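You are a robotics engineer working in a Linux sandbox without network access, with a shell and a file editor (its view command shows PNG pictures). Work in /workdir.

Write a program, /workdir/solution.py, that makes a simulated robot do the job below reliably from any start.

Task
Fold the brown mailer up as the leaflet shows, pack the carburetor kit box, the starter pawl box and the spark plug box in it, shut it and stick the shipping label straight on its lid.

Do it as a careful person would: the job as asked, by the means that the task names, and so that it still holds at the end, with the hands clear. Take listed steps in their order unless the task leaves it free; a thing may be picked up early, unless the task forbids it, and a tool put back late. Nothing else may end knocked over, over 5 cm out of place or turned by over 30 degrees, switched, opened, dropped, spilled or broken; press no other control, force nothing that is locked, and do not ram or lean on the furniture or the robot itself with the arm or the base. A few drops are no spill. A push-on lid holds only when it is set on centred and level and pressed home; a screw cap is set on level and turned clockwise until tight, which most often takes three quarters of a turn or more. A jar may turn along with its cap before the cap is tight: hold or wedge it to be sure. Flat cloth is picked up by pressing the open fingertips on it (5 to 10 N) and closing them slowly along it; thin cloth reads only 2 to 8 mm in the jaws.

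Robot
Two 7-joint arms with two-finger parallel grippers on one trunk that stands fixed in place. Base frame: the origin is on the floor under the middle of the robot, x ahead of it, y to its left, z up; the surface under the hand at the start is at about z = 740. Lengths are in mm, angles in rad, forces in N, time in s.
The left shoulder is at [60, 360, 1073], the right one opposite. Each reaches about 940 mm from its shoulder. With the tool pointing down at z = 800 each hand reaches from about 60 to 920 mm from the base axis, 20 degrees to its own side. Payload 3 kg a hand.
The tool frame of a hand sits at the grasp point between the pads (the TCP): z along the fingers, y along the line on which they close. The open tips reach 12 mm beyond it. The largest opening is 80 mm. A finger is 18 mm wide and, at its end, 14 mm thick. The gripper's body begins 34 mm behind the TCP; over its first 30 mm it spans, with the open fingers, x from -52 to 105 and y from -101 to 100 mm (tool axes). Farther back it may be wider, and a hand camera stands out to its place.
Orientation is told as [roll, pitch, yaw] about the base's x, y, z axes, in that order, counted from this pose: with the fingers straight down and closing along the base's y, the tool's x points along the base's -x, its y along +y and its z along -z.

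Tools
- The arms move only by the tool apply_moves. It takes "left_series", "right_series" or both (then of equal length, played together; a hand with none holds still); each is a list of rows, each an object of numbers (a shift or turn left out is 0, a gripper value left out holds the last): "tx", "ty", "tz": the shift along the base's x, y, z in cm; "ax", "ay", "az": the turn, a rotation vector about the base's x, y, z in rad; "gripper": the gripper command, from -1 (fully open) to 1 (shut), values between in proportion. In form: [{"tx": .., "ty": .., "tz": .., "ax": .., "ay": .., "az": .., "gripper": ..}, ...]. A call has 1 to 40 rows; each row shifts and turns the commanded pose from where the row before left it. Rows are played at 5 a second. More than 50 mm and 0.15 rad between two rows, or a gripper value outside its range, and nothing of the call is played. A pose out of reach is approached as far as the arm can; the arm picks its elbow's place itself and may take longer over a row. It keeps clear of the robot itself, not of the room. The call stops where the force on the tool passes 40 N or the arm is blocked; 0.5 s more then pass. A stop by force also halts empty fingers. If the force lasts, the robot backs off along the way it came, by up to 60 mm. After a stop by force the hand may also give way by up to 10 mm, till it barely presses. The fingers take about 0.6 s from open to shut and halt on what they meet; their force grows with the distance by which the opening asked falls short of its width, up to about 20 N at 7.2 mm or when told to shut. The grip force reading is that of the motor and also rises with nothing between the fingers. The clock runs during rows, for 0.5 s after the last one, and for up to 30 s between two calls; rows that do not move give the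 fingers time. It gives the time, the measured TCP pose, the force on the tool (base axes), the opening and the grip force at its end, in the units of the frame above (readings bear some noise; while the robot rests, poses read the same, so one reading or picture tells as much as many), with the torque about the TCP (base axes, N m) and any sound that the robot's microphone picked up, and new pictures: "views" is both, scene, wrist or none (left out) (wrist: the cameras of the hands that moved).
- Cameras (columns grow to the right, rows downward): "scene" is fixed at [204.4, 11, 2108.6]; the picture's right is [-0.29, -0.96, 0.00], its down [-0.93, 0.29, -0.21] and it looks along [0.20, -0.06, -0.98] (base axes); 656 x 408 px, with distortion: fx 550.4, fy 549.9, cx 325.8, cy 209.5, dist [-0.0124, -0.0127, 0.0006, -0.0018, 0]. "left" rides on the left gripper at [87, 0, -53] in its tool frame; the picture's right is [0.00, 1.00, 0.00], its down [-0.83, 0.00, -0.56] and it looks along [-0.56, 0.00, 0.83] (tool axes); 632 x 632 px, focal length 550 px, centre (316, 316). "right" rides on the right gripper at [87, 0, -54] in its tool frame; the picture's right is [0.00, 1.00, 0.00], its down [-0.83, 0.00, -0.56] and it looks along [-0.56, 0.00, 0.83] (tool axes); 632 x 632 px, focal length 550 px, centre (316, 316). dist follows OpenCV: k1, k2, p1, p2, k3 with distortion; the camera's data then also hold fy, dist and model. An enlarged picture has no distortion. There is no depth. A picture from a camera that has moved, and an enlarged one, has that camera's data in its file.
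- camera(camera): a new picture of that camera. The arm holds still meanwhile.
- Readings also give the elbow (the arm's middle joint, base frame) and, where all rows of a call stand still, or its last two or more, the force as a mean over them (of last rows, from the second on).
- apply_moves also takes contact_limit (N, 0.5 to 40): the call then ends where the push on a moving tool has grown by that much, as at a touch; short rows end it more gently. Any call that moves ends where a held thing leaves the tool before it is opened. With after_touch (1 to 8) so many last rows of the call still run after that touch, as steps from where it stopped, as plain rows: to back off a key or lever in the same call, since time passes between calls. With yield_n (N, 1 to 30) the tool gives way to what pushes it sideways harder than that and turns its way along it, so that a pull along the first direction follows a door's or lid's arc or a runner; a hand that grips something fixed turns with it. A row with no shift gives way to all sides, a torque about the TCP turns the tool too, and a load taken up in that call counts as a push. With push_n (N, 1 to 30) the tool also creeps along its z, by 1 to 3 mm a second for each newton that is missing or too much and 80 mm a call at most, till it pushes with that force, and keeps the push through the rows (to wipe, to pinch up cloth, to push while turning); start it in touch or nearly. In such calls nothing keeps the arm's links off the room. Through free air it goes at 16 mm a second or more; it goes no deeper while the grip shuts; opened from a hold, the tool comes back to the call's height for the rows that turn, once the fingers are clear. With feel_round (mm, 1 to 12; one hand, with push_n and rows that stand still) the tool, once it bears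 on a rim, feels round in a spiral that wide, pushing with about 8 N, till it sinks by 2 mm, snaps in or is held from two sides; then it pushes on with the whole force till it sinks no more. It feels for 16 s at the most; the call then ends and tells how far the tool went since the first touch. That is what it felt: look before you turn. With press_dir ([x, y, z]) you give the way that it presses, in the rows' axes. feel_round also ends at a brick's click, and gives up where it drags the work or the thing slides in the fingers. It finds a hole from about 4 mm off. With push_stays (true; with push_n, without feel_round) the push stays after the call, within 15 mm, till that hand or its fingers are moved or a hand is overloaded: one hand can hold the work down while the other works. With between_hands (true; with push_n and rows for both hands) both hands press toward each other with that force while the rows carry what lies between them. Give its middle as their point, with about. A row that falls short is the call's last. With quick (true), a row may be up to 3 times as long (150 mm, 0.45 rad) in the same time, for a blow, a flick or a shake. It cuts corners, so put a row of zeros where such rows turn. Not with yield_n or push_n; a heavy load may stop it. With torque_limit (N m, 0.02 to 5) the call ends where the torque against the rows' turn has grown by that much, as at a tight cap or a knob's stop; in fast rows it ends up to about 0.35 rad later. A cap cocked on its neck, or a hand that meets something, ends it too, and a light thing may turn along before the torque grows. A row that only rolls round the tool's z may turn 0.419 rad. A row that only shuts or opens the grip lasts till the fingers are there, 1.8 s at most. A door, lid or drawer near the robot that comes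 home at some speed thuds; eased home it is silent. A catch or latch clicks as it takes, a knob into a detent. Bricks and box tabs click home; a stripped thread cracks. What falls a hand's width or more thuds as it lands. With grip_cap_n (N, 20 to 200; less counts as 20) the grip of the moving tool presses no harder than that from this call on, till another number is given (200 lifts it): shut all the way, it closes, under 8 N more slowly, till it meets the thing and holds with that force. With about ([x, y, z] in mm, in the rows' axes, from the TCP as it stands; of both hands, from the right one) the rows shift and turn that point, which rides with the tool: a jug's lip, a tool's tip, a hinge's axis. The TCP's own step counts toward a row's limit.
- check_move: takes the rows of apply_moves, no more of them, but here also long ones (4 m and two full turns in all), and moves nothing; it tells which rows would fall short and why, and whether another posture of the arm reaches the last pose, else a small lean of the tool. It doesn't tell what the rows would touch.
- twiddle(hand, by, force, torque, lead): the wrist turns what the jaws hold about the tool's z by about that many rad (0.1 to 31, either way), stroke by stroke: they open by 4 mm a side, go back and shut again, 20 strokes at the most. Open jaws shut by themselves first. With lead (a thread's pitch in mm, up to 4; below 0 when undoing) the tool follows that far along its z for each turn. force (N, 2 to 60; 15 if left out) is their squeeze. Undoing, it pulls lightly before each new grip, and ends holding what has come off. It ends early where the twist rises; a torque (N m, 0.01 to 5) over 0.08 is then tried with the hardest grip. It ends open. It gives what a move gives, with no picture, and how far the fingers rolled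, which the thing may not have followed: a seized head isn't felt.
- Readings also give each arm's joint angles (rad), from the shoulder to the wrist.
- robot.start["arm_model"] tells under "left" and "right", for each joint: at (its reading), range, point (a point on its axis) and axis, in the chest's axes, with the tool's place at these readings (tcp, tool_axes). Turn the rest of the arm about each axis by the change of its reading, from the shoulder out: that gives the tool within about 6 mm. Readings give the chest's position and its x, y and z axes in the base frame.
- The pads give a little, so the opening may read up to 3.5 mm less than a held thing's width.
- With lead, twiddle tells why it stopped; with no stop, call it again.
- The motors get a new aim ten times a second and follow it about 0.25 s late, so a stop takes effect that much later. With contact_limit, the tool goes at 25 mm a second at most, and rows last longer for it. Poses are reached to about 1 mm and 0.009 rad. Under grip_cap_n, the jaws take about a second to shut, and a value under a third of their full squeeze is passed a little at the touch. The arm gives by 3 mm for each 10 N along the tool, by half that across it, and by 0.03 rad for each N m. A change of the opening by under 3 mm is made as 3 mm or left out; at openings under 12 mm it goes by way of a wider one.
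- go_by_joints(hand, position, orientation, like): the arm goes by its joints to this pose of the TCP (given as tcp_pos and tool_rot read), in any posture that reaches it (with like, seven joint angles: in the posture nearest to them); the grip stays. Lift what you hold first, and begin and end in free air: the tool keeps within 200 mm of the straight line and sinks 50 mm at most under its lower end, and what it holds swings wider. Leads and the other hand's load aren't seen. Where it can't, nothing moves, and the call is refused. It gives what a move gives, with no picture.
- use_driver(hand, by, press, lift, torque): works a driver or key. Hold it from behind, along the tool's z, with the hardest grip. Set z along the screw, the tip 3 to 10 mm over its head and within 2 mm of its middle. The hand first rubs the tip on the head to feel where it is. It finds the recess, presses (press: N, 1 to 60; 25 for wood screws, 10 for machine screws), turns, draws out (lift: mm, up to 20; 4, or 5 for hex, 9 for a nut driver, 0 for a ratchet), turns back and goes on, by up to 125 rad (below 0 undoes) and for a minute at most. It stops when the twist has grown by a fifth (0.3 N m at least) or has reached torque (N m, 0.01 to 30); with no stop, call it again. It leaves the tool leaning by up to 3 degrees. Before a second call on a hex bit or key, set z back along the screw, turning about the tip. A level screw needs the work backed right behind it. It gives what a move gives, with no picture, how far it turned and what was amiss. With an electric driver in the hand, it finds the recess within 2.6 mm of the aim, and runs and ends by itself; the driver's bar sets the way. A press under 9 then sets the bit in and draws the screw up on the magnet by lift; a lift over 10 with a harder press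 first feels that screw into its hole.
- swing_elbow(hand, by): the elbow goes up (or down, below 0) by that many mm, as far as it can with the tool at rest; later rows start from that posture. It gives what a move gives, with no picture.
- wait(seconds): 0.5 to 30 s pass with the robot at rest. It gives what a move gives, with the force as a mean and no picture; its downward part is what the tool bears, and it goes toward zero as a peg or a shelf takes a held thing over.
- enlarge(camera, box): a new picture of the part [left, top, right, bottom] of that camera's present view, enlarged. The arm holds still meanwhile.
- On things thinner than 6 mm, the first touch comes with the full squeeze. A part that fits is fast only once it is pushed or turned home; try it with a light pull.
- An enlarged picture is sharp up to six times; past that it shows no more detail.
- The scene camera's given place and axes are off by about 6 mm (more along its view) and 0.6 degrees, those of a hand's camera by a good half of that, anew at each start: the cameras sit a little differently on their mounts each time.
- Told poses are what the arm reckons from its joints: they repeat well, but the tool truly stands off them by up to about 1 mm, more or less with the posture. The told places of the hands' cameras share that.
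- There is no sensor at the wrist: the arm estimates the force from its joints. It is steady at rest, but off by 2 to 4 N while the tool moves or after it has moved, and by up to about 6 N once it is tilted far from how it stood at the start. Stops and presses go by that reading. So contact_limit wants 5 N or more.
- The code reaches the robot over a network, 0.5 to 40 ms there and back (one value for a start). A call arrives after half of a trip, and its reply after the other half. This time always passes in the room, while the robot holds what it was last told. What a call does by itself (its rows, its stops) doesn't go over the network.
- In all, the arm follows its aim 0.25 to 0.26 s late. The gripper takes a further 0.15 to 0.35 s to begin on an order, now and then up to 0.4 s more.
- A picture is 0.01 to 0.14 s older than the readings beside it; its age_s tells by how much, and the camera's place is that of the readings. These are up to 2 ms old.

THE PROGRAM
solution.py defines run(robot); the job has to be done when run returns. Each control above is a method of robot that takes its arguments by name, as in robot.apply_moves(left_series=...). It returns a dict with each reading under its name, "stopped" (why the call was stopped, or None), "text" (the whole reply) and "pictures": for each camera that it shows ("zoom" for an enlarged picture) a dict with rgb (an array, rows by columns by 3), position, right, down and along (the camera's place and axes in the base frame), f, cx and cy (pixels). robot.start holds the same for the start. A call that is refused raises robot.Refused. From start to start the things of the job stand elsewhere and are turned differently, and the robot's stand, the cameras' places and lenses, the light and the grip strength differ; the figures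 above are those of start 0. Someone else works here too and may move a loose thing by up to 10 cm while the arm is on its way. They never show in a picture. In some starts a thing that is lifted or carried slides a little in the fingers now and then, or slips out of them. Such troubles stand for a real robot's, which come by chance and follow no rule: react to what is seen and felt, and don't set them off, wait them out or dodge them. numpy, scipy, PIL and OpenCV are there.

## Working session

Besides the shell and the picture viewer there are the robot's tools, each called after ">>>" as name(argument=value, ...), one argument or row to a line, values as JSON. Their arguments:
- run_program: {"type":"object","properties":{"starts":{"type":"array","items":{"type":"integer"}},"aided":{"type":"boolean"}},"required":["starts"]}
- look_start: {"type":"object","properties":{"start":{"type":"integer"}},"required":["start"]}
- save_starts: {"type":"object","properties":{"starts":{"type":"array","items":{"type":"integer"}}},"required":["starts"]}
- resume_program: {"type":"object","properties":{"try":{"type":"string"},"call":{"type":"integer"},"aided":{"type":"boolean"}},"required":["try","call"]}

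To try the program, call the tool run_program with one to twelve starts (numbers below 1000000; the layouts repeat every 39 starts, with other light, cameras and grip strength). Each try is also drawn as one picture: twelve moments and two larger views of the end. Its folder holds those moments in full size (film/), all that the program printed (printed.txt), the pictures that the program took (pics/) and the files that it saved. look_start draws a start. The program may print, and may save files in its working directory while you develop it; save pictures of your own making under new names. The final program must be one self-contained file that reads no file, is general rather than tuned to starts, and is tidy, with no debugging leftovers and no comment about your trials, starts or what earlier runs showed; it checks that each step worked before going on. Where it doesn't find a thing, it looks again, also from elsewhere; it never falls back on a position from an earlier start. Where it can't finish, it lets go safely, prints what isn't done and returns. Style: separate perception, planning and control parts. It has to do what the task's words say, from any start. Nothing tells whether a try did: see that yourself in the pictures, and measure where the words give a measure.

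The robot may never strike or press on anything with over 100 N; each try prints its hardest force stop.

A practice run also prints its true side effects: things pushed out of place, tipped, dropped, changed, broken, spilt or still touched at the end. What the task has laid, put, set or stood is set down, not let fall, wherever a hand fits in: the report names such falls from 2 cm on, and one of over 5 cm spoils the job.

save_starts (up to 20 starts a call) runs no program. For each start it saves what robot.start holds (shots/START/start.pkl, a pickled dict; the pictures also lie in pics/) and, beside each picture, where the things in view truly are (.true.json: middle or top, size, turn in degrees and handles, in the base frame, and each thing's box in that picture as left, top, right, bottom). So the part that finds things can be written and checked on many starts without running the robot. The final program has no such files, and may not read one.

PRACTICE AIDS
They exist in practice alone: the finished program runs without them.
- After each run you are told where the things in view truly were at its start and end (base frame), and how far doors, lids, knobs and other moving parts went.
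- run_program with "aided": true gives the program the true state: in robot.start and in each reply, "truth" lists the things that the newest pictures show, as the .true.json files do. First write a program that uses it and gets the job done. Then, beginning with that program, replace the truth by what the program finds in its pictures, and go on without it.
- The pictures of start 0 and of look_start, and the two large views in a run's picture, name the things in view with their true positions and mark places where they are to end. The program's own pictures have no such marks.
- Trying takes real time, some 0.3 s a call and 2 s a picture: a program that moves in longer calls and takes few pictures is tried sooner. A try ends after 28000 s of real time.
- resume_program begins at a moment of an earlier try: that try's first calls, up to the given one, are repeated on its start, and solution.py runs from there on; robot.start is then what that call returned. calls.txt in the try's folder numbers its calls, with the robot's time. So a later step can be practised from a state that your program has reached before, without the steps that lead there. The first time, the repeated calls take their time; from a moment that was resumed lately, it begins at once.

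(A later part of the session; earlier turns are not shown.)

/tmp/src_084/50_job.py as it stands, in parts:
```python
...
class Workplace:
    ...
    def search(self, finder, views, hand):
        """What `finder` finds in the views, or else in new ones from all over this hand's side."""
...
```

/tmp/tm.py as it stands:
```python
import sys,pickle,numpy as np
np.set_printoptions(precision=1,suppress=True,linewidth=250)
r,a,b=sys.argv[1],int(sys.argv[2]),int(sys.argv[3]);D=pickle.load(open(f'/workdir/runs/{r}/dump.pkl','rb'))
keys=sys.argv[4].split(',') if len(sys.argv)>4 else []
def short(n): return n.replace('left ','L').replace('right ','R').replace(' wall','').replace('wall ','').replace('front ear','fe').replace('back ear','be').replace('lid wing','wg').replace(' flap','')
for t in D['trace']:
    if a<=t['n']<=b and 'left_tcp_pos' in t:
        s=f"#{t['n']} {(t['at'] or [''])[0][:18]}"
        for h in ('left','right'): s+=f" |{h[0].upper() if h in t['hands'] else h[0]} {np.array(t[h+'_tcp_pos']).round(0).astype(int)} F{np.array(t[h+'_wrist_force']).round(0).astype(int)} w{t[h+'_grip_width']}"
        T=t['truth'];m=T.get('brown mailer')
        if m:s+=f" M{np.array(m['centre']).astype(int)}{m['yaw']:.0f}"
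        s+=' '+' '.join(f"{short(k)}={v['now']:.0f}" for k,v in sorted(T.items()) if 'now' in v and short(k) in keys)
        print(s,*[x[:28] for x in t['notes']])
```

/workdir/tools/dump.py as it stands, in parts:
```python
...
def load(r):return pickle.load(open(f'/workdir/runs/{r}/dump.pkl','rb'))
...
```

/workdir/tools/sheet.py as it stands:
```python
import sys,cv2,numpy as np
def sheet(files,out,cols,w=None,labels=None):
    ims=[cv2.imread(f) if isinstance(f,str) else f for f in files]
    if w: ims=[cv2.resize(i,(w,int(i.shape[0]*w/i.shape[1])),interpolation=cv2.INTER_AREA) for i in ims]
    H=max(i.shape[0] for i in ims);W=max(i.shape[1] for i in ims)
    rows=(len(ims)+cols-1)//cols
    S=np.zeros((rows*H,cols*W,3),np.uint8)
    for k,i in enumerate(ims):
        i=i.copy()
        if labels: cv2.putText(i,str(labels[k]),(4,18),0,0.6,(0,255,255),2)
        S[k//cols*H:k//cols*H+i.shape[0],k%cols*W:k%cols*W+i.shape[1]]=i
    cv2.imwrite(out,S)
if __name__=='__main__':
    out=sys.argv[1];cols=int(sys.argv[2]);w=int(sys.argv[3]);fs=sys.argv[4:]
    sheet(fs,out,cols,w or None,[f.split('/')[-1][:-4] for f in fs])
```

```bash
cd /workdir; cut -c1-250 runs/085_start156/log.txt | sed 's/(the readings.*//' | tail -52
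```

```text
#144 203s true 403.7 119.5 -90.5 front=83 | miss [-1.9 -0.4  0.3] {'front': 3}
#149 208s true 399.7 119.0 -91.1 front=85 | miss [-2.  -1.   0.3] {}
#164 246s true 400.3 121.0 -91.1 front=82 back=42 | miss [-2.  -0.9  0.2] {}
#164 246s --- 4 fold the back wall up
#178 289s true 399.0 120.7 -91.1 front=85 back=75 lid=-22 | miss [-1.2 -0.6  0.5] {}
#178 289s --- 5 fold the right back ear in
#184 293s true 398.7 121.0 -91.1 front=82 back=78 lid=-25 | miss [-1.7 -0.7  0.4] {}
#193 307s true 501.0 150.5 -90.7 front=83 back=78 lid=-26 | miss [-0.4 -0.3  0.2] {}
#200 313s true 501.0 150.5 -90.7 front=83 back=73 lid=-29 | miss [0.3 0.  0.1] {}
#215 342s true 501.0 150.5 -90.7 front=83 back=68 lid=-29 Rbe=88 | miss [-0.7  0.1  0.2] {}
#215 342s --- 6 fold the right front ear in
#222 350s true 500.7 150.7 -90.6 front=83 back=70 lid=-28 Rbe=87 | miss [-1.8 -0.5  0.4] {}
#235 378s true 501.7 151.5 -89.4 front=83 back=70 lid=-28 Rfe=90 Rbe=89 | miss [-2.2  0.4  0.2] {}
#235 378s --- 7 fold the left back ear in
#243 386s true 502.0 152.5 -89.3 front=85 back=70 lid=-28 Rfe=90 Rbe=87 | miss [-0.2 -0.7  0.2] {}
#258 416s true 501.0 152.5 -89.3 front=85 back=68 lid=-28 Rfe=90 Rbe=87 Lbe=88 | miss [-0.4 -0.7  0.2] {}
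#258 416s --- 8 fold the left front ear in
#266 426s true 501.3 152.0 -89.4 front=83 back=71 lid=-27 Rfe=90 Rbe=87 Lbe=86 | miss [-2.1  0.1  0.2] {}
#279 454s true 501.3 152.5 -90.0 front=83 back=71 lid=-27 Rfe=90 Rbe=87 Lfe=89 Lbe=86 | miss [-2.3 -0.4  0.6] {'Lfe': -3}
#279 454s --- 9 roll the left side in
#286 461s true 501.3 152.3 -90.0 front=83 back=71 lid=-26 Rfe=90 Rbe=87 Lfe=89 Lbe=86 | miss [-1.8 -0.1  0.5] {'Lfe': -4}
#291 466s true 499.7 152.5 -90.0 front=85 back=71 lid=-26 Rfe=90 Rbe=87 Lfe=89 Lbe=86 | miss [-1.6 -0.9  0.2] {'Lfe': -3}
#305 491s true 500.0 152.3 -90.0 front=87 back=91 lid=-26 Rfe=89 Rbe=90 Lfe=89 Lbe=88 Louter=40 | miss [-2.5 -0.2  0.2] {'Lfe': -3}
#309 505s ['lock_side:2203'] STOP stopped in row 9 (left hand): the held thing left the tool; the commanded pose is now the measured one
#316 518s ['lock_side:2213'] heard: click, click
#322 528s true 500.0 153.0 -90.0 front=85 back=85 lid=-27 Rfe=89 Rbe=89 Lfe=90 Lbe=90 Louter=90 Ltop=81 Linner=99 | miss [-0.8  0.   0.5] {'Lfe': -4, 'Lbe': -4, 'Ltop': 6, 'Linner': -8}
#322 528s --- 10 roll the right side in
#330 538s true 500.3 152.5 -90.0 front=88 back=87 lid=-27 Rfe=90 Rbe=89 Lfe=90 Lbe=90 Louter=90 Ltop=81 Linner=99 | miss [-1.5  0.8  0.4] {'Lfe': -4, 'Lbe': -4, 'Ltop': 6, 'Linner': -7}
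#335 543s true 498.7 153.5 -88.9 front=88 back=88 lid=-27 Rfe=89 Rbe=89 Lfe=90 Lbe=90 Louter=90 Ltop=81 Linner=99 | miss [-2.1  0.2  0.6] {'Lfe': -4, 'Lbe': -4, 'Ltop': 6, 'Linner': -7}
#341 562s ['lock_side:2203'] STOP stopped in row 9 (right hand): the held thing left the tool; the commanded pose is now the measured one
#344 567s ['lock_side:2212'] heard: click, click
#353 581s true 497.0 152.7 -88.9 front=88 back=85 lid=-26 Rfe=90 Rbe=90 Router=90 Rtop=87 Rinner=92 Lfe=86 Lbe=90 Louter=90 Ltop=81 Linner=99 | miss [-1.   0.5  0.3] {'Lbe': -4, 'Ltop': 6, 'Linner': -7}
#353 581s --- 11 pack the carburetor kit box
#359 586s true 496.7 152.5 -88.9 front=89 back=89 lid=-26 Rfe=90 Rbe=89 Router=90 Rtop=87 Rinner=92 Lfe=90 Lbe=90 Louter=90 Ltop=81 Linner=99 | miss [0.7 0.5 0.2] {'Lfe': -4, 'Lbe': -4, 'Ltop': 6, 'Linner': -7}
#368 602s true 435.2 39.5 -91.1 front=90 back=89 lid=-26 Rfe=90 Rbe=90 Router=90 Rtop=87 Rinner=92 Lfe=86 Lbe=85 Louter=91 Ltop=86 Linner=92 | miss [0.2 0.3 0.5] {}
#382 618s true 435.3 39.0 -91.1 front=89 back=89 lid=-26 Rfe=90 Rbe=89 Router=90 Rtop=87 Rinner=92 Lfe=90 Lbe=90 Louter=90 Ltop=81 Linner=99 | miss [-1.2  1.3  0.6] {'Lfe': -4, 'Lbe': -4, 'Ltop': 6, 'Linner': -7}
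#389 627s true 435.3 39.0 -91.1 front=89 back=89 lid=-26 Rfe=90 Rbe=89 Router=90 Rtop=87 Rinner=92 Lfe=90 Lbe=90 Louter=90 Ltop=81 Linner=99 | miss [-1.2  1.5  0.5] {'Lfe': -4, 'Lbe': -4, 'Ltop': 6, 'Linner': -7}
#389 627s --- 12 pack the starter pawl box
#409 652s true 435.3 39.5 -91.1 front=89 back=89 lid=-26 Rfe=90 Rbe=89 Router=90 Rtop=87 Rinner=92 Lfe=86 Lbe=85 Louter=90 Ltop=81 Linner=99 | miss [-1.5  1.3  0.3] {'Ltop': 5, 'Linner': -7}
#416 661s true 435.3 39.5 -91.1 front=89 back=89 lid=-26 Rfe=90 Rbe=89 Router=90 Rtop=87 Rinner=92 Lfe=86 Lbe=85 Louter=90 Ltop=81 Linner=99 | miss [-1.3  0.9  0.4] {'Ltop': 5, 'Linner': -7}
#416 661s --- 13 pack the spark plug box
#436 688s true 435.3 39.3 -91.1 front=89 back=89 lid=-26 Rfe=90 Rbe=89 Router=90 Rtop=87 Rinner=92 Lfe=86 Lbe=85 Louter=90 Ltop=81 Linner=99 | miss [-0.8  0.7  0.4] {'Ltop': 5, 'Linner': -7}
#443 697s true 435.3 39.0 -91.1 front=89 back=89 lid=-26 Rfe=90 Rbe=89 Router=91 Rtop=87 Rinner=92 Lfe=86 Lbe=85 Louter=89 Ltop=81 Linner=99 | miss [-1.2  1.1  0.5] {'Ltop': 6, 'Linner': -7}
#443 697s --- 14 fold the left lid wing in
#452 708s true 435.1 39.0 -91.1 front=91 back=89 lid=-26 Rfe=90 Rbe=90 Router=91 Rtop=87 Rinner=92 Lfe=86 Lbe=90 Louter=90 Ltop=81 Linner=99 | miss [-0.8  0.3  0.5] {'lid': -4, 'Lbe': -4, 'Ltop': 6, 'Linner': -6}
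#471 743s true 438.0 38.7 -90.6 front=91 back=91 lid=-26 Rfe=90 Rbe=90 Router=90 Rtop=87 Rinner=92 Lfe=86 Lbe=90 Louter=90 Ltop=81 Linner=99 Lwg=86 | miss [-0.4 -0.2  0.2] {'lid': -5, 'Lbe': -4, 'Ltop': 5, 'Linner': -7, 'Lwg': -22}
#471 743s FAILED the left lid wing stays at 63 degrees
#484 753s true 438.0 38.7 -90.6 front=91 back=94 lid=-26 Rfe=90 Rbe=89 Router=90 Rtop=87 Rinner=92 Lfe=86 Lbe=90 Louter=90 Ltop=81 Linner=99 Lwg=86 | miss [-0.5  0.3  0.1] {'lid': -6, 'Lbe': -4, 'Ltop': 5, 'Linner': -7, 'Lwg': -19}
#484 753s --- 14 fold the left lid wing in
#491 759s true 437.6 38.5 -90.6 front=91 back=90 lid=-26 Rfe=90 Rbe=90 Router=91 Rtop=87 Rinner=92 Lfe=90 Lbe=90 Louter=90 Ltop=81 Linner=99 Lwg=86 | miss [-0.8  0.   0.1] {'back': 4, 'lid': -6, 'Lfe': -4, 'Lbe': -4, 'Ltop': 6, 'Linner': -5, 'Lwg': -
#497 770s ['fold_wing:2285'] STOP stopped in row 4 (left hand): the force on the tool passed its limit at 47 N 
#497 770s FAILED stopped in row 4 (left hand): the force on the tool passed its limit at 47 N 
```

```bash
cd /workdir; awk '/--- 9 /,0' runs/085_start181/log.txt | sed 's/(the readings.*//; s/R.e=[0-9]* //g; s/L.e=[0-9]* //g' | cut -c1-220
```

```text
#240 414s --- 9 roll the left side in
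#247 421s true 459.3 -9.3 -90.5 front=84 back=65 lid=-24 | miss [ 0.9 -0.2  0.1] {}
#252 427s true 460.3 -10.0 -91.1 front=85 back=65 lid=-24 | miss [ 0.8 -0.6 -0.1] {}
#266 452s true 462.0 -11.0 -90.5 front=86 back=91 lid=-24 Louter=40 | miss [ 1.3 -0.2  0.2] {'Louter': -10}
#270 467s ['lock_side:2203'] STOP stopped in row 9 (left hand): the held thing left the tool; the commanded pose is now the measured one
#274 474s ['lock_side:2213'] heard: click, click
#280 484s true 462.0 -11.0 -90.0 front=85 back=85 lid=-23 Louter=90 Ltop=81 Linner=98 | miss [ 1.9 -0.2 -0.2] {'Rbe': 3, 'Ltop': 5, 'Linner': -6}
#280 484s --- 10 roll the right side in
#288 494s true 462.3 -11.5 -90.0 front=88 back=89 lid=-22 Louter=90 Ltop=81 Linner=98 | miss [ 0.3 -0.9  0.3] {'Ltop': 6, 'Linner': -7}
#293 499s true 463.7 -10.5 -89.4 front=88 back=88 lid=-24 Louter=90 Ltop=81 Linner=98 | miss [ 1.4  0.1 -0.1] {'back': 3, 'Ltop': 6, 'Linner': -7}
#300 518s ['lock_side:2205'] STOP stopped in row 3 (right hand): the held thing left the tool; the commanded pose is now the measured one
#302 522s ['lock_side:2212'] heard: click, click
#311 536s true 461.0 -11.7 -90.0 front=87 back=85 lid=-24 Router=90 Rtop=88 Rinner=92 Louter=90 Ltop=81 Linner=99 | miss [0.7 0.5 0. ] {'Ltop': 5, 'Linner': -7}
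#311 536s --- 11 pack the carburetor kit box
#328 557s true 460.7 -12.0 -90.0 front=89 back=89 lid=-22 Router=90 Rtop=88 Rinner=92 Louter=90 Ltop=81 Linner=99 | miss [0.5 0.9 0.3] {'lid': -9, 'Ltop': 5, 'Linner': -7}
#335 566s true 460.7 -12.0 -90.0 front=89 back=89 lid=-22 Router=90 Rtop=87 Rinner=92 Louter=90 Ltop=81 Linner=99 | miss [0.6 1.  0.1] {'lid': -9, 'Ltop': 5, 'Linner': -7}
#335 566s --- 12 pack the starter pawl box
#367 611s true 460.7 -11.5 -90.0 front=89 back=89 lid=-22 Router=90 Rtop=88 Rinner=92 Louter=91 Ltop=81 Linner=99 | miss [ 0.7 -0.  -0.1] {'lid': -10, 'Ltop': 5, 'Linner': -7}
#374 621s true 460.7 -11.5 -90.0 front=89 back=89 lid=-22 Router=90 Rtop=88 Rinner=92 Louter=91 Ltop=81 Linner=92 | miss [0.7 0.1 0. ] {'lid': -10, 'Ltop': 5}
#374 621s --- 13 pack the spark plug box
#391 643s true 460.7 -11.5 -90.0 front=89 back=89 lid=-22 Router=90 Rtop=88 Rinner=92 Louter=89 Ltop=81 Linner=99 | miss [0.8 0.5 0.1] {'lid': -10, 'Ltop': 4, 'Linner': -7}
#398 652s true 460.7 -12.0 -90.0 front=89 back=89 lid=-22 Router=90 Rtop=88 Rinner=92 Louter=89 Ltop=81 Linner=99 | miss [0.9 0.7 0. ] {'lid': -10, 'Ltop': 5, 'Linner': -7}
#398 652s --- 14 fold the left lid wing in
#407 663s true 460.6 -12.0 -90.0 front=91 back=89 lid=-22 Router=90 Rtop=88 Rinner=92 Louter=90 Ltop=81 Linner=99 | miss [ 0.1  1.7 -0.2] {'lid': -11, 'Ltop': 5, 'Linner': -7}
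#409 667s FAILED the fingers missed the tuck flap
#422 679s true 409.0 -8.0 -91.8 front=91 back=89 lid=-32 Router=90 Rtop=87 Rinner=92 Louter=90 Ltop=81 Linner=99 | miss [ 0.9 -0.3  0.3] {'Ltop': 5, 'Linner': -7}
#422 679s --- 14 fold the left lid wing in
#428 686s true 409.3 -8.5 -91.7 front=89 back=90 lid=-23 Router=90 Rtop=87 Rinner=93 Louter=90 Ltop=81 Linner=99 | miss [ 0.9 -0.6  0.5] {'lid': -4, 'Ltop': 6, 'Linner': -6}
#437 701s true 461.0 -9.7 -90.5 front=91 back=92 lid=-27 Router=90 Rtop=87 Rinner=92 Louter=90 Ltop=81 Linner=99 | miss [ 1.1  0.1 -0.2] {'Ltop': 5, 'Linner': -7}
#444 707s true 461.1 -10.0 -90.5 front=90 back=90 lid=-24 Router=90 Rtop=88 Rinner=93 Louter=90 Ltop=81 Linner=99 | miss [ 0.8  0.7 -0.2] {'Ltop': 5, 'Linner': -7}
#463 744s true 463.0 -9.7 -90.6 front=90 back=91 lid=-24 Router=90 Rtop=87 Rinner=92 Louter=90 Ltop=81 Linner=99 Lwg=86 | miss [ 1.   0.3 -0.1] {'lid': -3, 'Ltop': 5, 'Linner': -7}
#463 744s --- 15 fold the right lid wing in
#470 750s true 463.2 -9.5 -90.6 front=91 back=90 lid=-24 Router=90 Rtop=87 Rinner=92 Louter=91 Ltop=81 Linner=92 Lwg=86 | miss [ 1.5  0.3 -0.2] {'lid': -4, 'Ltop': 4}
#489 785s true 464.0 -9.3 -91.1 front=91 back=92 lid=-28 Router=90 Rtop=87 Rinner=92 Rwg=87 Louter=90 Ltop=81 Linner=99 Lwg=86 | miss [1.1 0.3 0.3] {'Ltop': 4, 'Linner': -6}
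#489 785s --- 16 fold the tuck flap
#496 791s true 464.3 -9.0 -91.1 front=89 back=90 lid=-24 Router=90 Rtop=87 Rinner=92 Rwg=87 Louter=91 Ltop=85 Linner=92 Lwg=86 | miss [0.7 0.2 0.2] {'back': -9, 'lid': 13}
#508 804s true 464.3 -8.5 -91.1 front=89 back=90 lid=-24 Router=90 Rtop=87 Rinner=92 Rwg=87 Louter=91 Ltop=85 Linner=99 Lwg=86 | miss [ 1.4 -0.3  0.1] {'back': -10, 'lid': 13, 'Linner': -6}
#517 821s true 470.7 -5.5 -92.3 front=90 back=89 lid=-25 tuck=63 Router=90 Rtop=87 Rinner=92 Rwg=87 Louter=91 Ltop=81 Linner=92 Lwg=86 | miss [-0.3 -2.5  0.6] {'back': -8, 'lid': 14, 'tuck': -6, 'Ltop': 4}
#517 821s --- 17 shut the lid
#521 825s true 470.7 -5.5 -92.3 front=90 back=89 lid=-25 tuck=63 Router=90 Rtop=87 Rinner=92 Rwg=87 Louter=91 Ltop=81 Linner=92 Lwg=86 | miss [ 0.  -0.6 -0.3] {'back': -7, 'lid': 13, 'tuck': -6, 'Ltop': 4}
#545 860s true 464.2 -1.3 -91.1 front=91 back=91 lid=91 tuck=90 Router=90 Rtop=87 Rinner=92 Rwg=89 Louter=90 Ltop=81 Linner=99 Lwg=89 | miss [ 1.1 -0.8 -0.1] {'lid': -4, 'Ltop': 4, 'Linner': -6}
```

```bash
cd /workdir; cp /tmp/solution_084.py solution.py; ls -t dev tools | head -30; cat tools/dump.py; f=$(ls -t dev/*track* dev/ev* 2>/dev/null | head -1); echo $f; cat $f; python3 /tmp/tm.py 085_start156 490 498 lid,Lwg,back; sed -n 2283,2287p runs/085_start156/solution.py
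```

```text
tools:
ends.json
tb.py
logs.sh
tr.py
dump.py
ed.py
edges.json
edge.py
top2.py
all.sh
state.py
top.py
pic.py
sheet.py
tab.py

dev:
dry2.py
rob.py
show.py
trk.py
tune.py
job.py
side.py
lib.py
close.py
dry.py
front.py
label.py
import sys,pickle,glob,json;sys.path.insert(0,'/workdir');sys.path.insert(0,'/workdir/tools')
exec(''.join(open(f).read() for f in sorted(glob.glob('/workdir/src/[1-5]*.py'))+['/workdir/src/90_dev.py']).replace('def run(','def run_('))
from sheet import sheet
def load(r):return pickle.load(open(f'/workdir/runs/{r}/dump.pkl','rb'))
def mkview(raw,D,errors=None):
    cam,p,mount,sph=raw;rgb=cv2.imdecode(p['rgb'],1)[...,::-1];v=View(cam,{**p,'rgb':rgb},mount,sph);v.tone-=D['tones'][cam];v.rgb=rgb;v.correct((errors or D['errors'])[cam]);return v
def overlay(v,*ms,w=None):
    im=np.ascontiguousarray(v.rgb[...,::-1]*(.6+.4*v.clear[...,None])).astype(np.uint8)
    for m,c in zip(ms,((0,255,0),(0,0,255),(255,0,0))):
        for P in (m.polygons().values() if m else []):
            if v.depth(P).min()>10:cv2.polylines(im,[np.round(v.project(P)*16).astype(np.int32)],True,c,1,cv2.LINE_AA,4)
    return cv2.resize(im,None,fx=w/max(im.shape),fy=w/max(im.shape),interpolation=cv2.INTER_AREA) if w else im

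#492 pinch_flap:2267 |l [487 289 927] F[-2  1 -1] w54.3 |R [570 -10 947] F[1 0 0] w49.8 M[438  39 741]-91 back=90 Lwg=86 lid=-26
#493 pinch_flap:2268 |l [487 290 927] F[-2  1 -1] w54.3 |R [570 -10 947] F[2 0 0] w2.7 M[438  38 742]-91 back=90 Lwg=86 lid=-27
#494 fold_wing:2283 |L [487 290 927] F[-2  1 -1] w30.4 |r [570 -10 947] F[2 0 1] w2.7 M[438  38 741]-91 back=90 Lwg=86 lid=-27
#495 fold_wing:2283 |L [492 209 986] F[-1  0  1] w30.4 |r [570 -10 947] F[ 2 -1  1] w2.7 M[438  38 742]-91 back=90 Lwg=86 lid=-27
#496 fold_wing:2283 |L [507 161 957] F[-1  2  0] w30.4 |r [570 -10 947] F[1 0 0] w2.7 M[438  38 742]-91 back=90 Lwg=86 lid=-27
#497 fold_wing:2285 |L [501 146 920] F[0 1 6] w30.4 |r [570 -10 948] F[ 0 -2  1] w2.7 M[440  38 742]-90 back=91 Lwg=90 lid=-26 STOP stopped in row 4 (left 
#498 back_off:1919 |L [506 162 955] F[-1  0 -2] w30.4 |r [571 -10 948] F[-1 -1  0] w2.7 M[441  38 742]-90 back=91 Lwg=83 lid=-26
        self.arms.travel(hand, on_wing(frame, lid, first, 90) + frame.way(40, -20), on_wing(frame, lid, first, 60),
                         swivel=62)
        self.arms.go(hand, on_wing(frame, lid, first), step=15)
        self.arms.go(hand, *[on_wing(frame, lid, angle) for angle in range(0, 151, 15) if angle > first], step=9)
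        self.arms.wait(5)
```

```bash
cd /workdir; cat dev/trk.py; cat dev/show.py; cat dev/rob.py | head -40; ls -d runs/07[5-9]* runs/08[0-5]* | while read d; do [ -f $d/dump.pkl ] && echo -n "$(basename $d) "; done
```

```text
"""python3 dev/trk.py run[,run] [look|confirm] [steps] [-v]: real tracker against truth"""
import sys;sys.path.insert(0,'/workdir/tools')
from dump import *
import multiprocessing as mp,time
cv2.setNumThreads(1)
A=[a for a in sys.argv[1:] if a[0]!='-']
runs=sorted(r.split('/')[-1] for a in A[0].split(',') for r in glob.glob(f'/workdir/runs/{a}*'))
kind=A[1] if len(A)>1 else 'all';steps=set(map(int,A[2].split(','))) if len(A)>2 else None
def one(r):
    D=load(r);out=[]
    for i,L in enumerate(D['looks']):
        if not L['true'] or kind not in('all',L['by']) or steps and L['step'] not in steps:continue
        views=[mkview(v,D,L['errors']) for v in L['views']];true=Mailer(*L['true']);exp=Mailer(*L['expected']);t=time.time()
        s=real_track(views,exp,Job.steps(Job.__new__(Job))[L['step']].creases if L['by']=='look_again' else [k for k in L['worked'] if k!='tuck flap' or L['step']>15]);t=time.time()-t
        if s is None:out.append((L['step'],L['by'],r,i,None,{},t));continue
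        out.append((L['step'],L['by'],r,i,vec(*s[:3])-true[:3],{short(k):(round(s.folds[k]-true.folds[k]),round(true.folds[k])) for k in CREASES if k in L['listed']},t))
    return out
if __name__=='__main__':
    R=sorted((x for o in mp.Pool(2).map(one,runs,1) for x in o),key=lambda x:x[:4])
    for key,G in itertools.groupby(R,lambda x:x[:2]):
        G=list(G);E=np.array([g[4] for g in G if g[4] is not None]).reshape(-1,3);K={}
        for g in G:
            for k,(d,t) in g[5].items():K.setdefault(k,[]).append(d)
        print(*key,len(G),'lost',len(G)-len(E),'mean',E.mean(0) if len(E) else '','max',abs(E).max(0) if len(E) else '',' '.join(f'{k}:{min(v)}..{max(v)}' for k,v in K.items() if max(map(abs,v))>2),f'{max(g[6] for g in G):.1f}s')
        for g in G:
            bad={k:v for k,v in g[5].items() if abs(v[0])>(6 if k in('back','lid','front') else 14)}
            if '-v' in sys.argv or g[4] is None or abs(g[4]).max()>2.5 or bad:print('     ',g[2],g[3],g[4],bad)
"""python3 dev/show.py run:look ... -> v/show.png (green true, red tracked); -c card image; -n no overlay"""
import sys;sys.path.insert(0,'/workdir/tools')
from dump import *
rows=[];C={}
for a in sys.argv[1:]:
    if a[0]=='-':continue
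    r,i=a.split(':');D=C.get(r) or C.setdefault(r,load(r));L=D['looks'][int(i)];views=[mkview(v,D,L['errors']) for v in L['views']][-3:]
    s=real_track(views,Mailer(*L['expected']),Job.steps(Job.__new__(Job))[L['step']].creases if L['by']=='look_again' else [k for k in L['worked'] if k!='tuck flap' or L['step']>15]);t=L['true'] and Mailer(*L['true'])
    print(a,L['step'],L['by'],'\n exp ',describe(Mailer(*L['expected'])),'\n true',t and describe(t),'\n seen',s and describe(s))
    row=np.zeros((560,560*3,3),np.uint8)
    for k,v in enumerate(views):
        if '-c' in sys.argv:v.rgb=np.repeat(v.card[...,None]*255,3,2)
        im=overlay(v,*(() if '-n' in sys.argv else (t,s)),w=560);row[:im.shape[0],560*k:560*k+im.shape[1]]=im
    rows.append(row)
cv2.imwrite('/workdir/v/show.png',np.concatenate(rows))
"""tracker from wrong expectations: moved poses, and folds that did not happen"""
import sys;sys.path.insert(0,'/workdir/tools')
from dump import *
import multiprocessing as mp
cv2.setNumThreads(1)
def one(r):
    D=load(r.split('/')[-1]);out=[];rng=np.random.default_rng(1)
    for i,L in enumerate(D['looks']):
        if not L['true'] or L['step']<2 or L['by']=='look_again':continue
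        if L['step']<9 and rng.random()<.6:continue
        views=[mkview(v,D,L['errors']) for v in L['views']];true=Mailer(*L['true']);exp=Mailer(*L['expected']);a=rng.uniform(0,360);d=rng.uniform(15,100);off=vec(d*cos(a),d*sin(a),rng.uniform(-12,12))
        s=real_track(views,Mailer(*(exp[:3]+off),exp.folds),[k for k in L['worked'] if k!='tuck flap' or L['step']>15])
        out.append((L['step'],L['by'],r[-2:],i,off,s and vec(*s[:3])-true[:3],round(sys.modules["dump"].LAST.share,2)))
    return out
R=sorted((x for o in mp.Pool(2).map(one,sorted(glob.glob(f'runs/{sys.argv[1]}*')),1) for x in o),key=lambda x:x[:4])
for x in R:
    if x[5] is None or abs(x[5]).max()>3:print(*x)
print(len(R),np.percentile([x[6] for x in R if x[5] is not None and abs(x[5]).max()<3],(0,2,10,50)))
077_start39 077_start40 077_start44 077_start48 077_start49 077_start50 077_start55 077_start60 077_start67 077_start70 077_start76 077_start77 078_start104 078_start106 078_start109 078_start114 078_start116 078_start83 078_start84 078_start87 078_start90 078_start94 078_start96 078_start99 079_start83 080_start83 081_start87 082_start87 083_start120 083_start121 083_start125 083_start130 083_start131 083_start132 083_start134 083_start139 083_start146 083_start147 083_start148 083_start150 085_start156 085_start181 
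```

```bash
cd /workdir; python3 - <<'E'
import sys;sys.path.insert(0,'tools')
from dump import *
for r in ('085_start156','085_start181'):
    D=load(r);print(r,[(i,L['n'],L['step']) for i,L in enumerate(D['looks']) if L['step']>=10])
E
python3 - <<'E'
# logged misses of all unaided-perception runs, per step
import re,glob,collections,ast
A=collections.defaultdict(lambda:collections.defaultdict(list))
for f in glob.glob('/workdir/runs/0[78][3578]_*/log.txt'):
    st=0
    for l in open(f):
        m=re.search(r'--- (\d+)',l)
        if m:st=int(m[1])
        m=re.search(r'miss \[(.*)\] (\{.*\})',l)
        if m:
            d=ast.literal_eval(m[2]);d['slope']=d.get('back',0)+d.get('lid',0)
            for k,v in d.items():
                if abs(v)>=6 and k[1:] not in('top','inner'):A[st][k].append((v,f.split('start')[1].split('/')[0]))
for st in sorted(A):print(st,{k:sorted({s:v for v,s in V}.items(),key=lambda a:a[1]) for k,V in A[st].items()})
E
```

```text
085_start156 [(24, 330, 10), (25, 335, 10), (26, 353, 10), (27, 359, 11), (28, 368, 11), (29, 382, 11), (30, 389, 11), (31, 409, 12), (32, 416, 12), (33, 436, 13), (34, 443, 13), (35, 452, 14), (36, 471, 14), (37, 484, 14), (38, 491, 14)]
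085_start181 [(24, 288, 10), (25, 293, 10), (26, 311, 10), (27, 328, 11), (28, 335, 11), (29, 367, 12), (30, 374, 12), (31, 391, 13), (32, 398, 13), (33, 407, 14), (34, 422, 14), (35, 428, 14), (36, 437, 14), (37, 444, 14), (38, 463, 14), (39, 470, 15), (40, 489, 15), (41, 496, 16), (42, 508, 16), (43, 517, 16), (44, 521, 17), (45, 545, 17)]
2 {'Rfe': [('132', 6), ('147', 6), ('139', 6), ('96', 6), ('39', 6), ('7', 6), ('114', 6), ('50', 6), ('148', 6), ('109', 6), ('104', 6), ('134', 7), ('125', 7), ('87', 7), ('120', 7), ('83', 7), ('131', 7), ('181', 7), ('106', 7), ('32', 7), ('90', 7), ('40', 7), ('84', 8), ('150', 8), ('77', 8), ('121', 8), ('99', 8), ('130', 8), ('25', 8), ('76', 9), ('94', 9), ('55', 9), ('116', 9)], 'Lfe': [('132', 6), ('147', 6), ('139', 6), ('96', 6), ('39', 6), ('7', 6), ('114', 6), ('50', 6), ('148', 6), ('109', 6), ('104', 6), ('134', 7), ('125', 7), ('87', 7), ('120', 7), ('83', 7), ('131', 7), ('181', 7), ('106', 7), ('32', 7), ('90', 7), ('40', 7), ('84', 8), ('150', 8), ('77', 8), ('121', 8), ('99', 8), ('130', 8), ('25', 8), ('76', 9), ('94', 9), ('55', 9), ('116', 9)], 'front': [('94', 6), ('104', 7)]}
3 {'Rfe': [('132', 6), ('147', 6), ('139', 6), ('96', 6), ('39', 6), ('7', 6), ('114', 6), ('50', 6), ('181', 6), ('148', 6), ('109', 6), ('104', 6), ('134', 7), ('125', 7), ('87', 7), ('120', 7), ('83', 7), ('131', 7), ('106', 7), ('32', 7), ('90', 7), ('40', 7), ('76', 8), ('84', 8), ('150', 8), ('77', 8), ('121', 8), ('99', 8), ('130', 8), ('116', 8), ('25', 8), ('94', 9), ('55', 9)], 'Lfe': [('132', 6), ('147', 6), ('139', 6), ('96', 6), ('39', 6), ('7', 6), ('114', 6), ('50', 6), ('181', 6), ('148', 6), ('109', 6), ('104', 6), ('134', 7), ('125', 7), ('87', 7), ('120', 7), ('83', 7), ('131', 7), ('106', 7), ('32', 7), ('90', 7), ('40',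 7), ('76', 8), ('84', 8), ('150', 8), ('77', 8), ('121', 8), ('99', 8), ('130', 8), ('116', 8), ('25', 8), ('94', 9), ('55', 9)], 'front': [('94', 6), ('104', 7)]}
4 {'Rfe': [('132', 6), ('39', 6), ('7', 6), ('114', 6), ('50', 6), ('104', 6), ('125', 7), ('87', 7), ('121', 7), ('76', 8), ('130', 8)], 'Lfe': [('132', 6), ('7', 6), ('50', 6), ('181', 6), ('104', 6), ('125', 7), ('87', 7), ('120', 7), ('40', 7), ('76', 8), ('77', 8), ('130', 8), ('116', 8), ('25', 8), ('94', 9), ('55', 9)]}
5 {'Lfe': [('132', 6), ('147', 6), ('139', 6), ('96', 6), ('39', 6), ('7', 6), ('114', 6), ('50', 6), ('181', 6), ('148', 6), ('109', 6), ('104', 6), ('134', 7), ('125', 7), ('87', 7), ('120', 7), ('121', 7), ('131', 7), ('106', 7), ('32', 7), ('90', 7), ('40', 7), ('76', 8), ('84', 8), ('150', 8), ('77', 8), ('99', 8), ('130', 8), ('116', 8), ('25', 8), ('94', 9), ('55', 9)], 'Rfe': [('147', 6), ('139', 6), ('39', 6), ('114', 6), ('148', 6), ('109', 6), ('134', 7), ('125', 7), ('87', 7), ('121', 7), ('131', 7), ('106', 7), ('32', 7), ('90', 7), ('76', 8), ('84', 8), ('77', 8), ('99', 8), ('116', 8)]}
6 {'Rfe': [('132', -6), ('147', 6), ('139', 6), ('96', 6), ('39', 6), ('7', 6), ('50', 6), ('181', 6), ('148', 6), ('109', 6), ('134', 7), ('125', 7), ('87', 7), ('120', 7), ('121', 7), ('131', 7), ('106', 7), ('32', 7), ('90', 7), ('40', 7), ('76', 8), ('84', 8), ('150', 8), ('77', 8), ('99', 8), ('130', 8), ('116', 8), ('25', 8), ('104', 8), ('94', 9), ('55', 9), ('114', 12)], 'Lfe': [('132', 6), ('147', 6), ('139', 6), ('96', 6), ('39', 6), ('7', 6), ('114', 6), ('50', 6), ('181', 6), ('148', 6), ('109', 6), ('104', 6), ('134', 7), ('125', 7), ('87', 7), ('120', 7), ('121', 7), ('131', 7), ('106', 7), ('32', 7), ('90', 7), ('40', 7), ('76', 8), ('84', 8), ('150', 8), ('77', 8), ('99', 8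), ('130', 8), ('116', 8), ('25', 8), ('94', 9), ('55', 9)]}
7 {'Rfe': [('132', -6), ('104', 8), ('114', 12)], 'Lfe': [('39', 6), ('114', 6), ('148', 6), ('109', 6), ('125', 7), ('87', 7), ('121', 7), ('76', 8), ('77', 8), ('116', 8)]}
8 {'Rfe': [('132', -6), ('104', 8), ('114', 11)], 'Lfe': [('132', 6), ('147', 6), ('139', 6), ('96', 6), ('39', 6), ('7', 6), ('114', 6), ('50', 6), ('181', 6), ('148', 6), ('109', 6), ('104', 6), ('134', 7), ('125', 7), ('87', 7), ('120', 7), ('121', 7), ('131', 7), ('106', 7), ('32', 7), ('90', 7), ('40', 7), ('76', 8), ('84', 8), ('150', 8), ('77', 8), ('99', 8), ('130', 8), ('116', 8), ('25', 8), ('94', 9), ('55', 9)]}
9 {'Rfe': [('132', -6), ('104', 8), ('114', 12)], 'Louter': [('99', -16), ('139', -10), ('181', -10), ('104', -10), ('121', -9), ('131', -8)]}
10 {'front': [('96', -7)], 'Rbe': [('77', -6)], 'Rfe': [('104', 8), ('114', 10)]}
11 {'front': [('96', -9)], 'Rbe': [('77', -6)], 'Rfe': [('104', 7), ('114', 10)], 'lid': [('181', -9)], 'slope': [('181', -9)]}
12 {'Rfe': [('94', -6), ('104', 7), ('114', 10)], 'front': [('96', -9)], 'Rbe': [('77', -6)], 'lid': [('181', -10)], 'slope': [('181', -10)]}
13 {'front': [('96', -9)], 'lid': [('181', -10)], 'slope': [('181', -10)]}
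14 {'Rfe': [('104', 7), ('114', 10)], 'lid': [('181', -11), ('156', -6)], 'slope': [('181', -11), ('156', -6)], 'Lwg': [('156', -18), ('130', -7)]}
15 {'lid': [('121', -8), ('87', -6), ('44', -6), ('120', -6), ('14', -6), ('25', -6)], 'Rfe': [('104', 7), ('114', 10)]}
16 {'lid': [('87', -9), ('121', -9), ('148', -9), ('120', -8), ('132', -7), ('76', -7), ('94', -7), ('84', -7), ('14', -7), ('40', -7), ('25', -7), ('139', -6), ('49', -6), ('44', -6), ('114', -6), ('50', -6), ('99', -6), ('130', -6), ('104', -6), ('181', 14), ('7', 16)], 'slope': [('94', -7), ('139', -6), ('49', -6), ('7', 6), ('181', 6)], 'back': [('7', -10), ('181', -8), ('87', 6), ('120', 6), ('121', 6), ('148', 6), ('14', 6)], 'front': [('96', -9)], 'tuck': [('7', -6), ('181', -6), ('121', 7)], 'Rfe': [('104', 6), ('114', 10)]}
17 {'Rwg': [('55', -10), ('132', -6)], 'Rfe': [('94', -6), ('55', -6), ('104', 6), ('114', 10)], 'tuck': [('96', -8), ('55', -6), ('181', -6), ('116', -6), ('87', 42)], 'Router': [('87', 7), ('116', 7)], 'front': [('96', -9)], 'back': [('181', -7)], 'lid': [('99', -7), ('181', 13)], 'slope': [('99', -7), ('181', 6)], 'Louter': [('14', 9)], 'Lwg': [('14', 16)]}
18 {'Rwg': [('55', -10), ('132', -6)], 'Rfe': [('94', -6), ('104', 6), ('114', 10)], 'Router': [('87', 7), ('114', 7), ('116', 7)], 'lid': [('44', -8), ('14', -6)], 'slope': [('44', -8), ('14', -6)], 'Louter': [('14', 9)], 'Lwg': [('14', 16)]}
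19 {'Rfe': [('55', -6)], 'Rwg': [('55', -9)], 'slope': [('7', -8), ('14', -7)], 'lid': [('14', -7)], 'Louter': [('14', 10)], 'Lwg': [('14', 16)]}
```

```bash
cd /workdir; ls; wc -l src/*.py solution.py; cmp solution.py /tmp/solution_084.py && echo same; grep -n "43" src/30_planning.py
```

```text
__pycache__
dev
mk.sh
pics
runs
shots
solution.py
src
start0
tools
v
   402 src/10_geometry.py
   149 src/20_perception.py
   238 src/22_track.py
    98 src/25_things.py
    45 src/28_eyes.py
   584 src/30_planning.py
   194 src/40_control.py
   756 src/50_job.py
    84 src/90_dev.py
  2466 solution.py
  5016 total
same
30:    x = max(mailer.x, 60 + np.sqrt(max(430 ** 2 - (340 - outward) ** 2, 0)))
139:    back = np.clip(430, edge + 60, edge + 100)
140:    least_y = max(np.clip(present_y, -50, 0), np.interp(back, (430, 520), (-50, 60)))
509:    return frame.pose(96, -25, height, 90, (43, 0), 40, (-9, 0, TIP))
```

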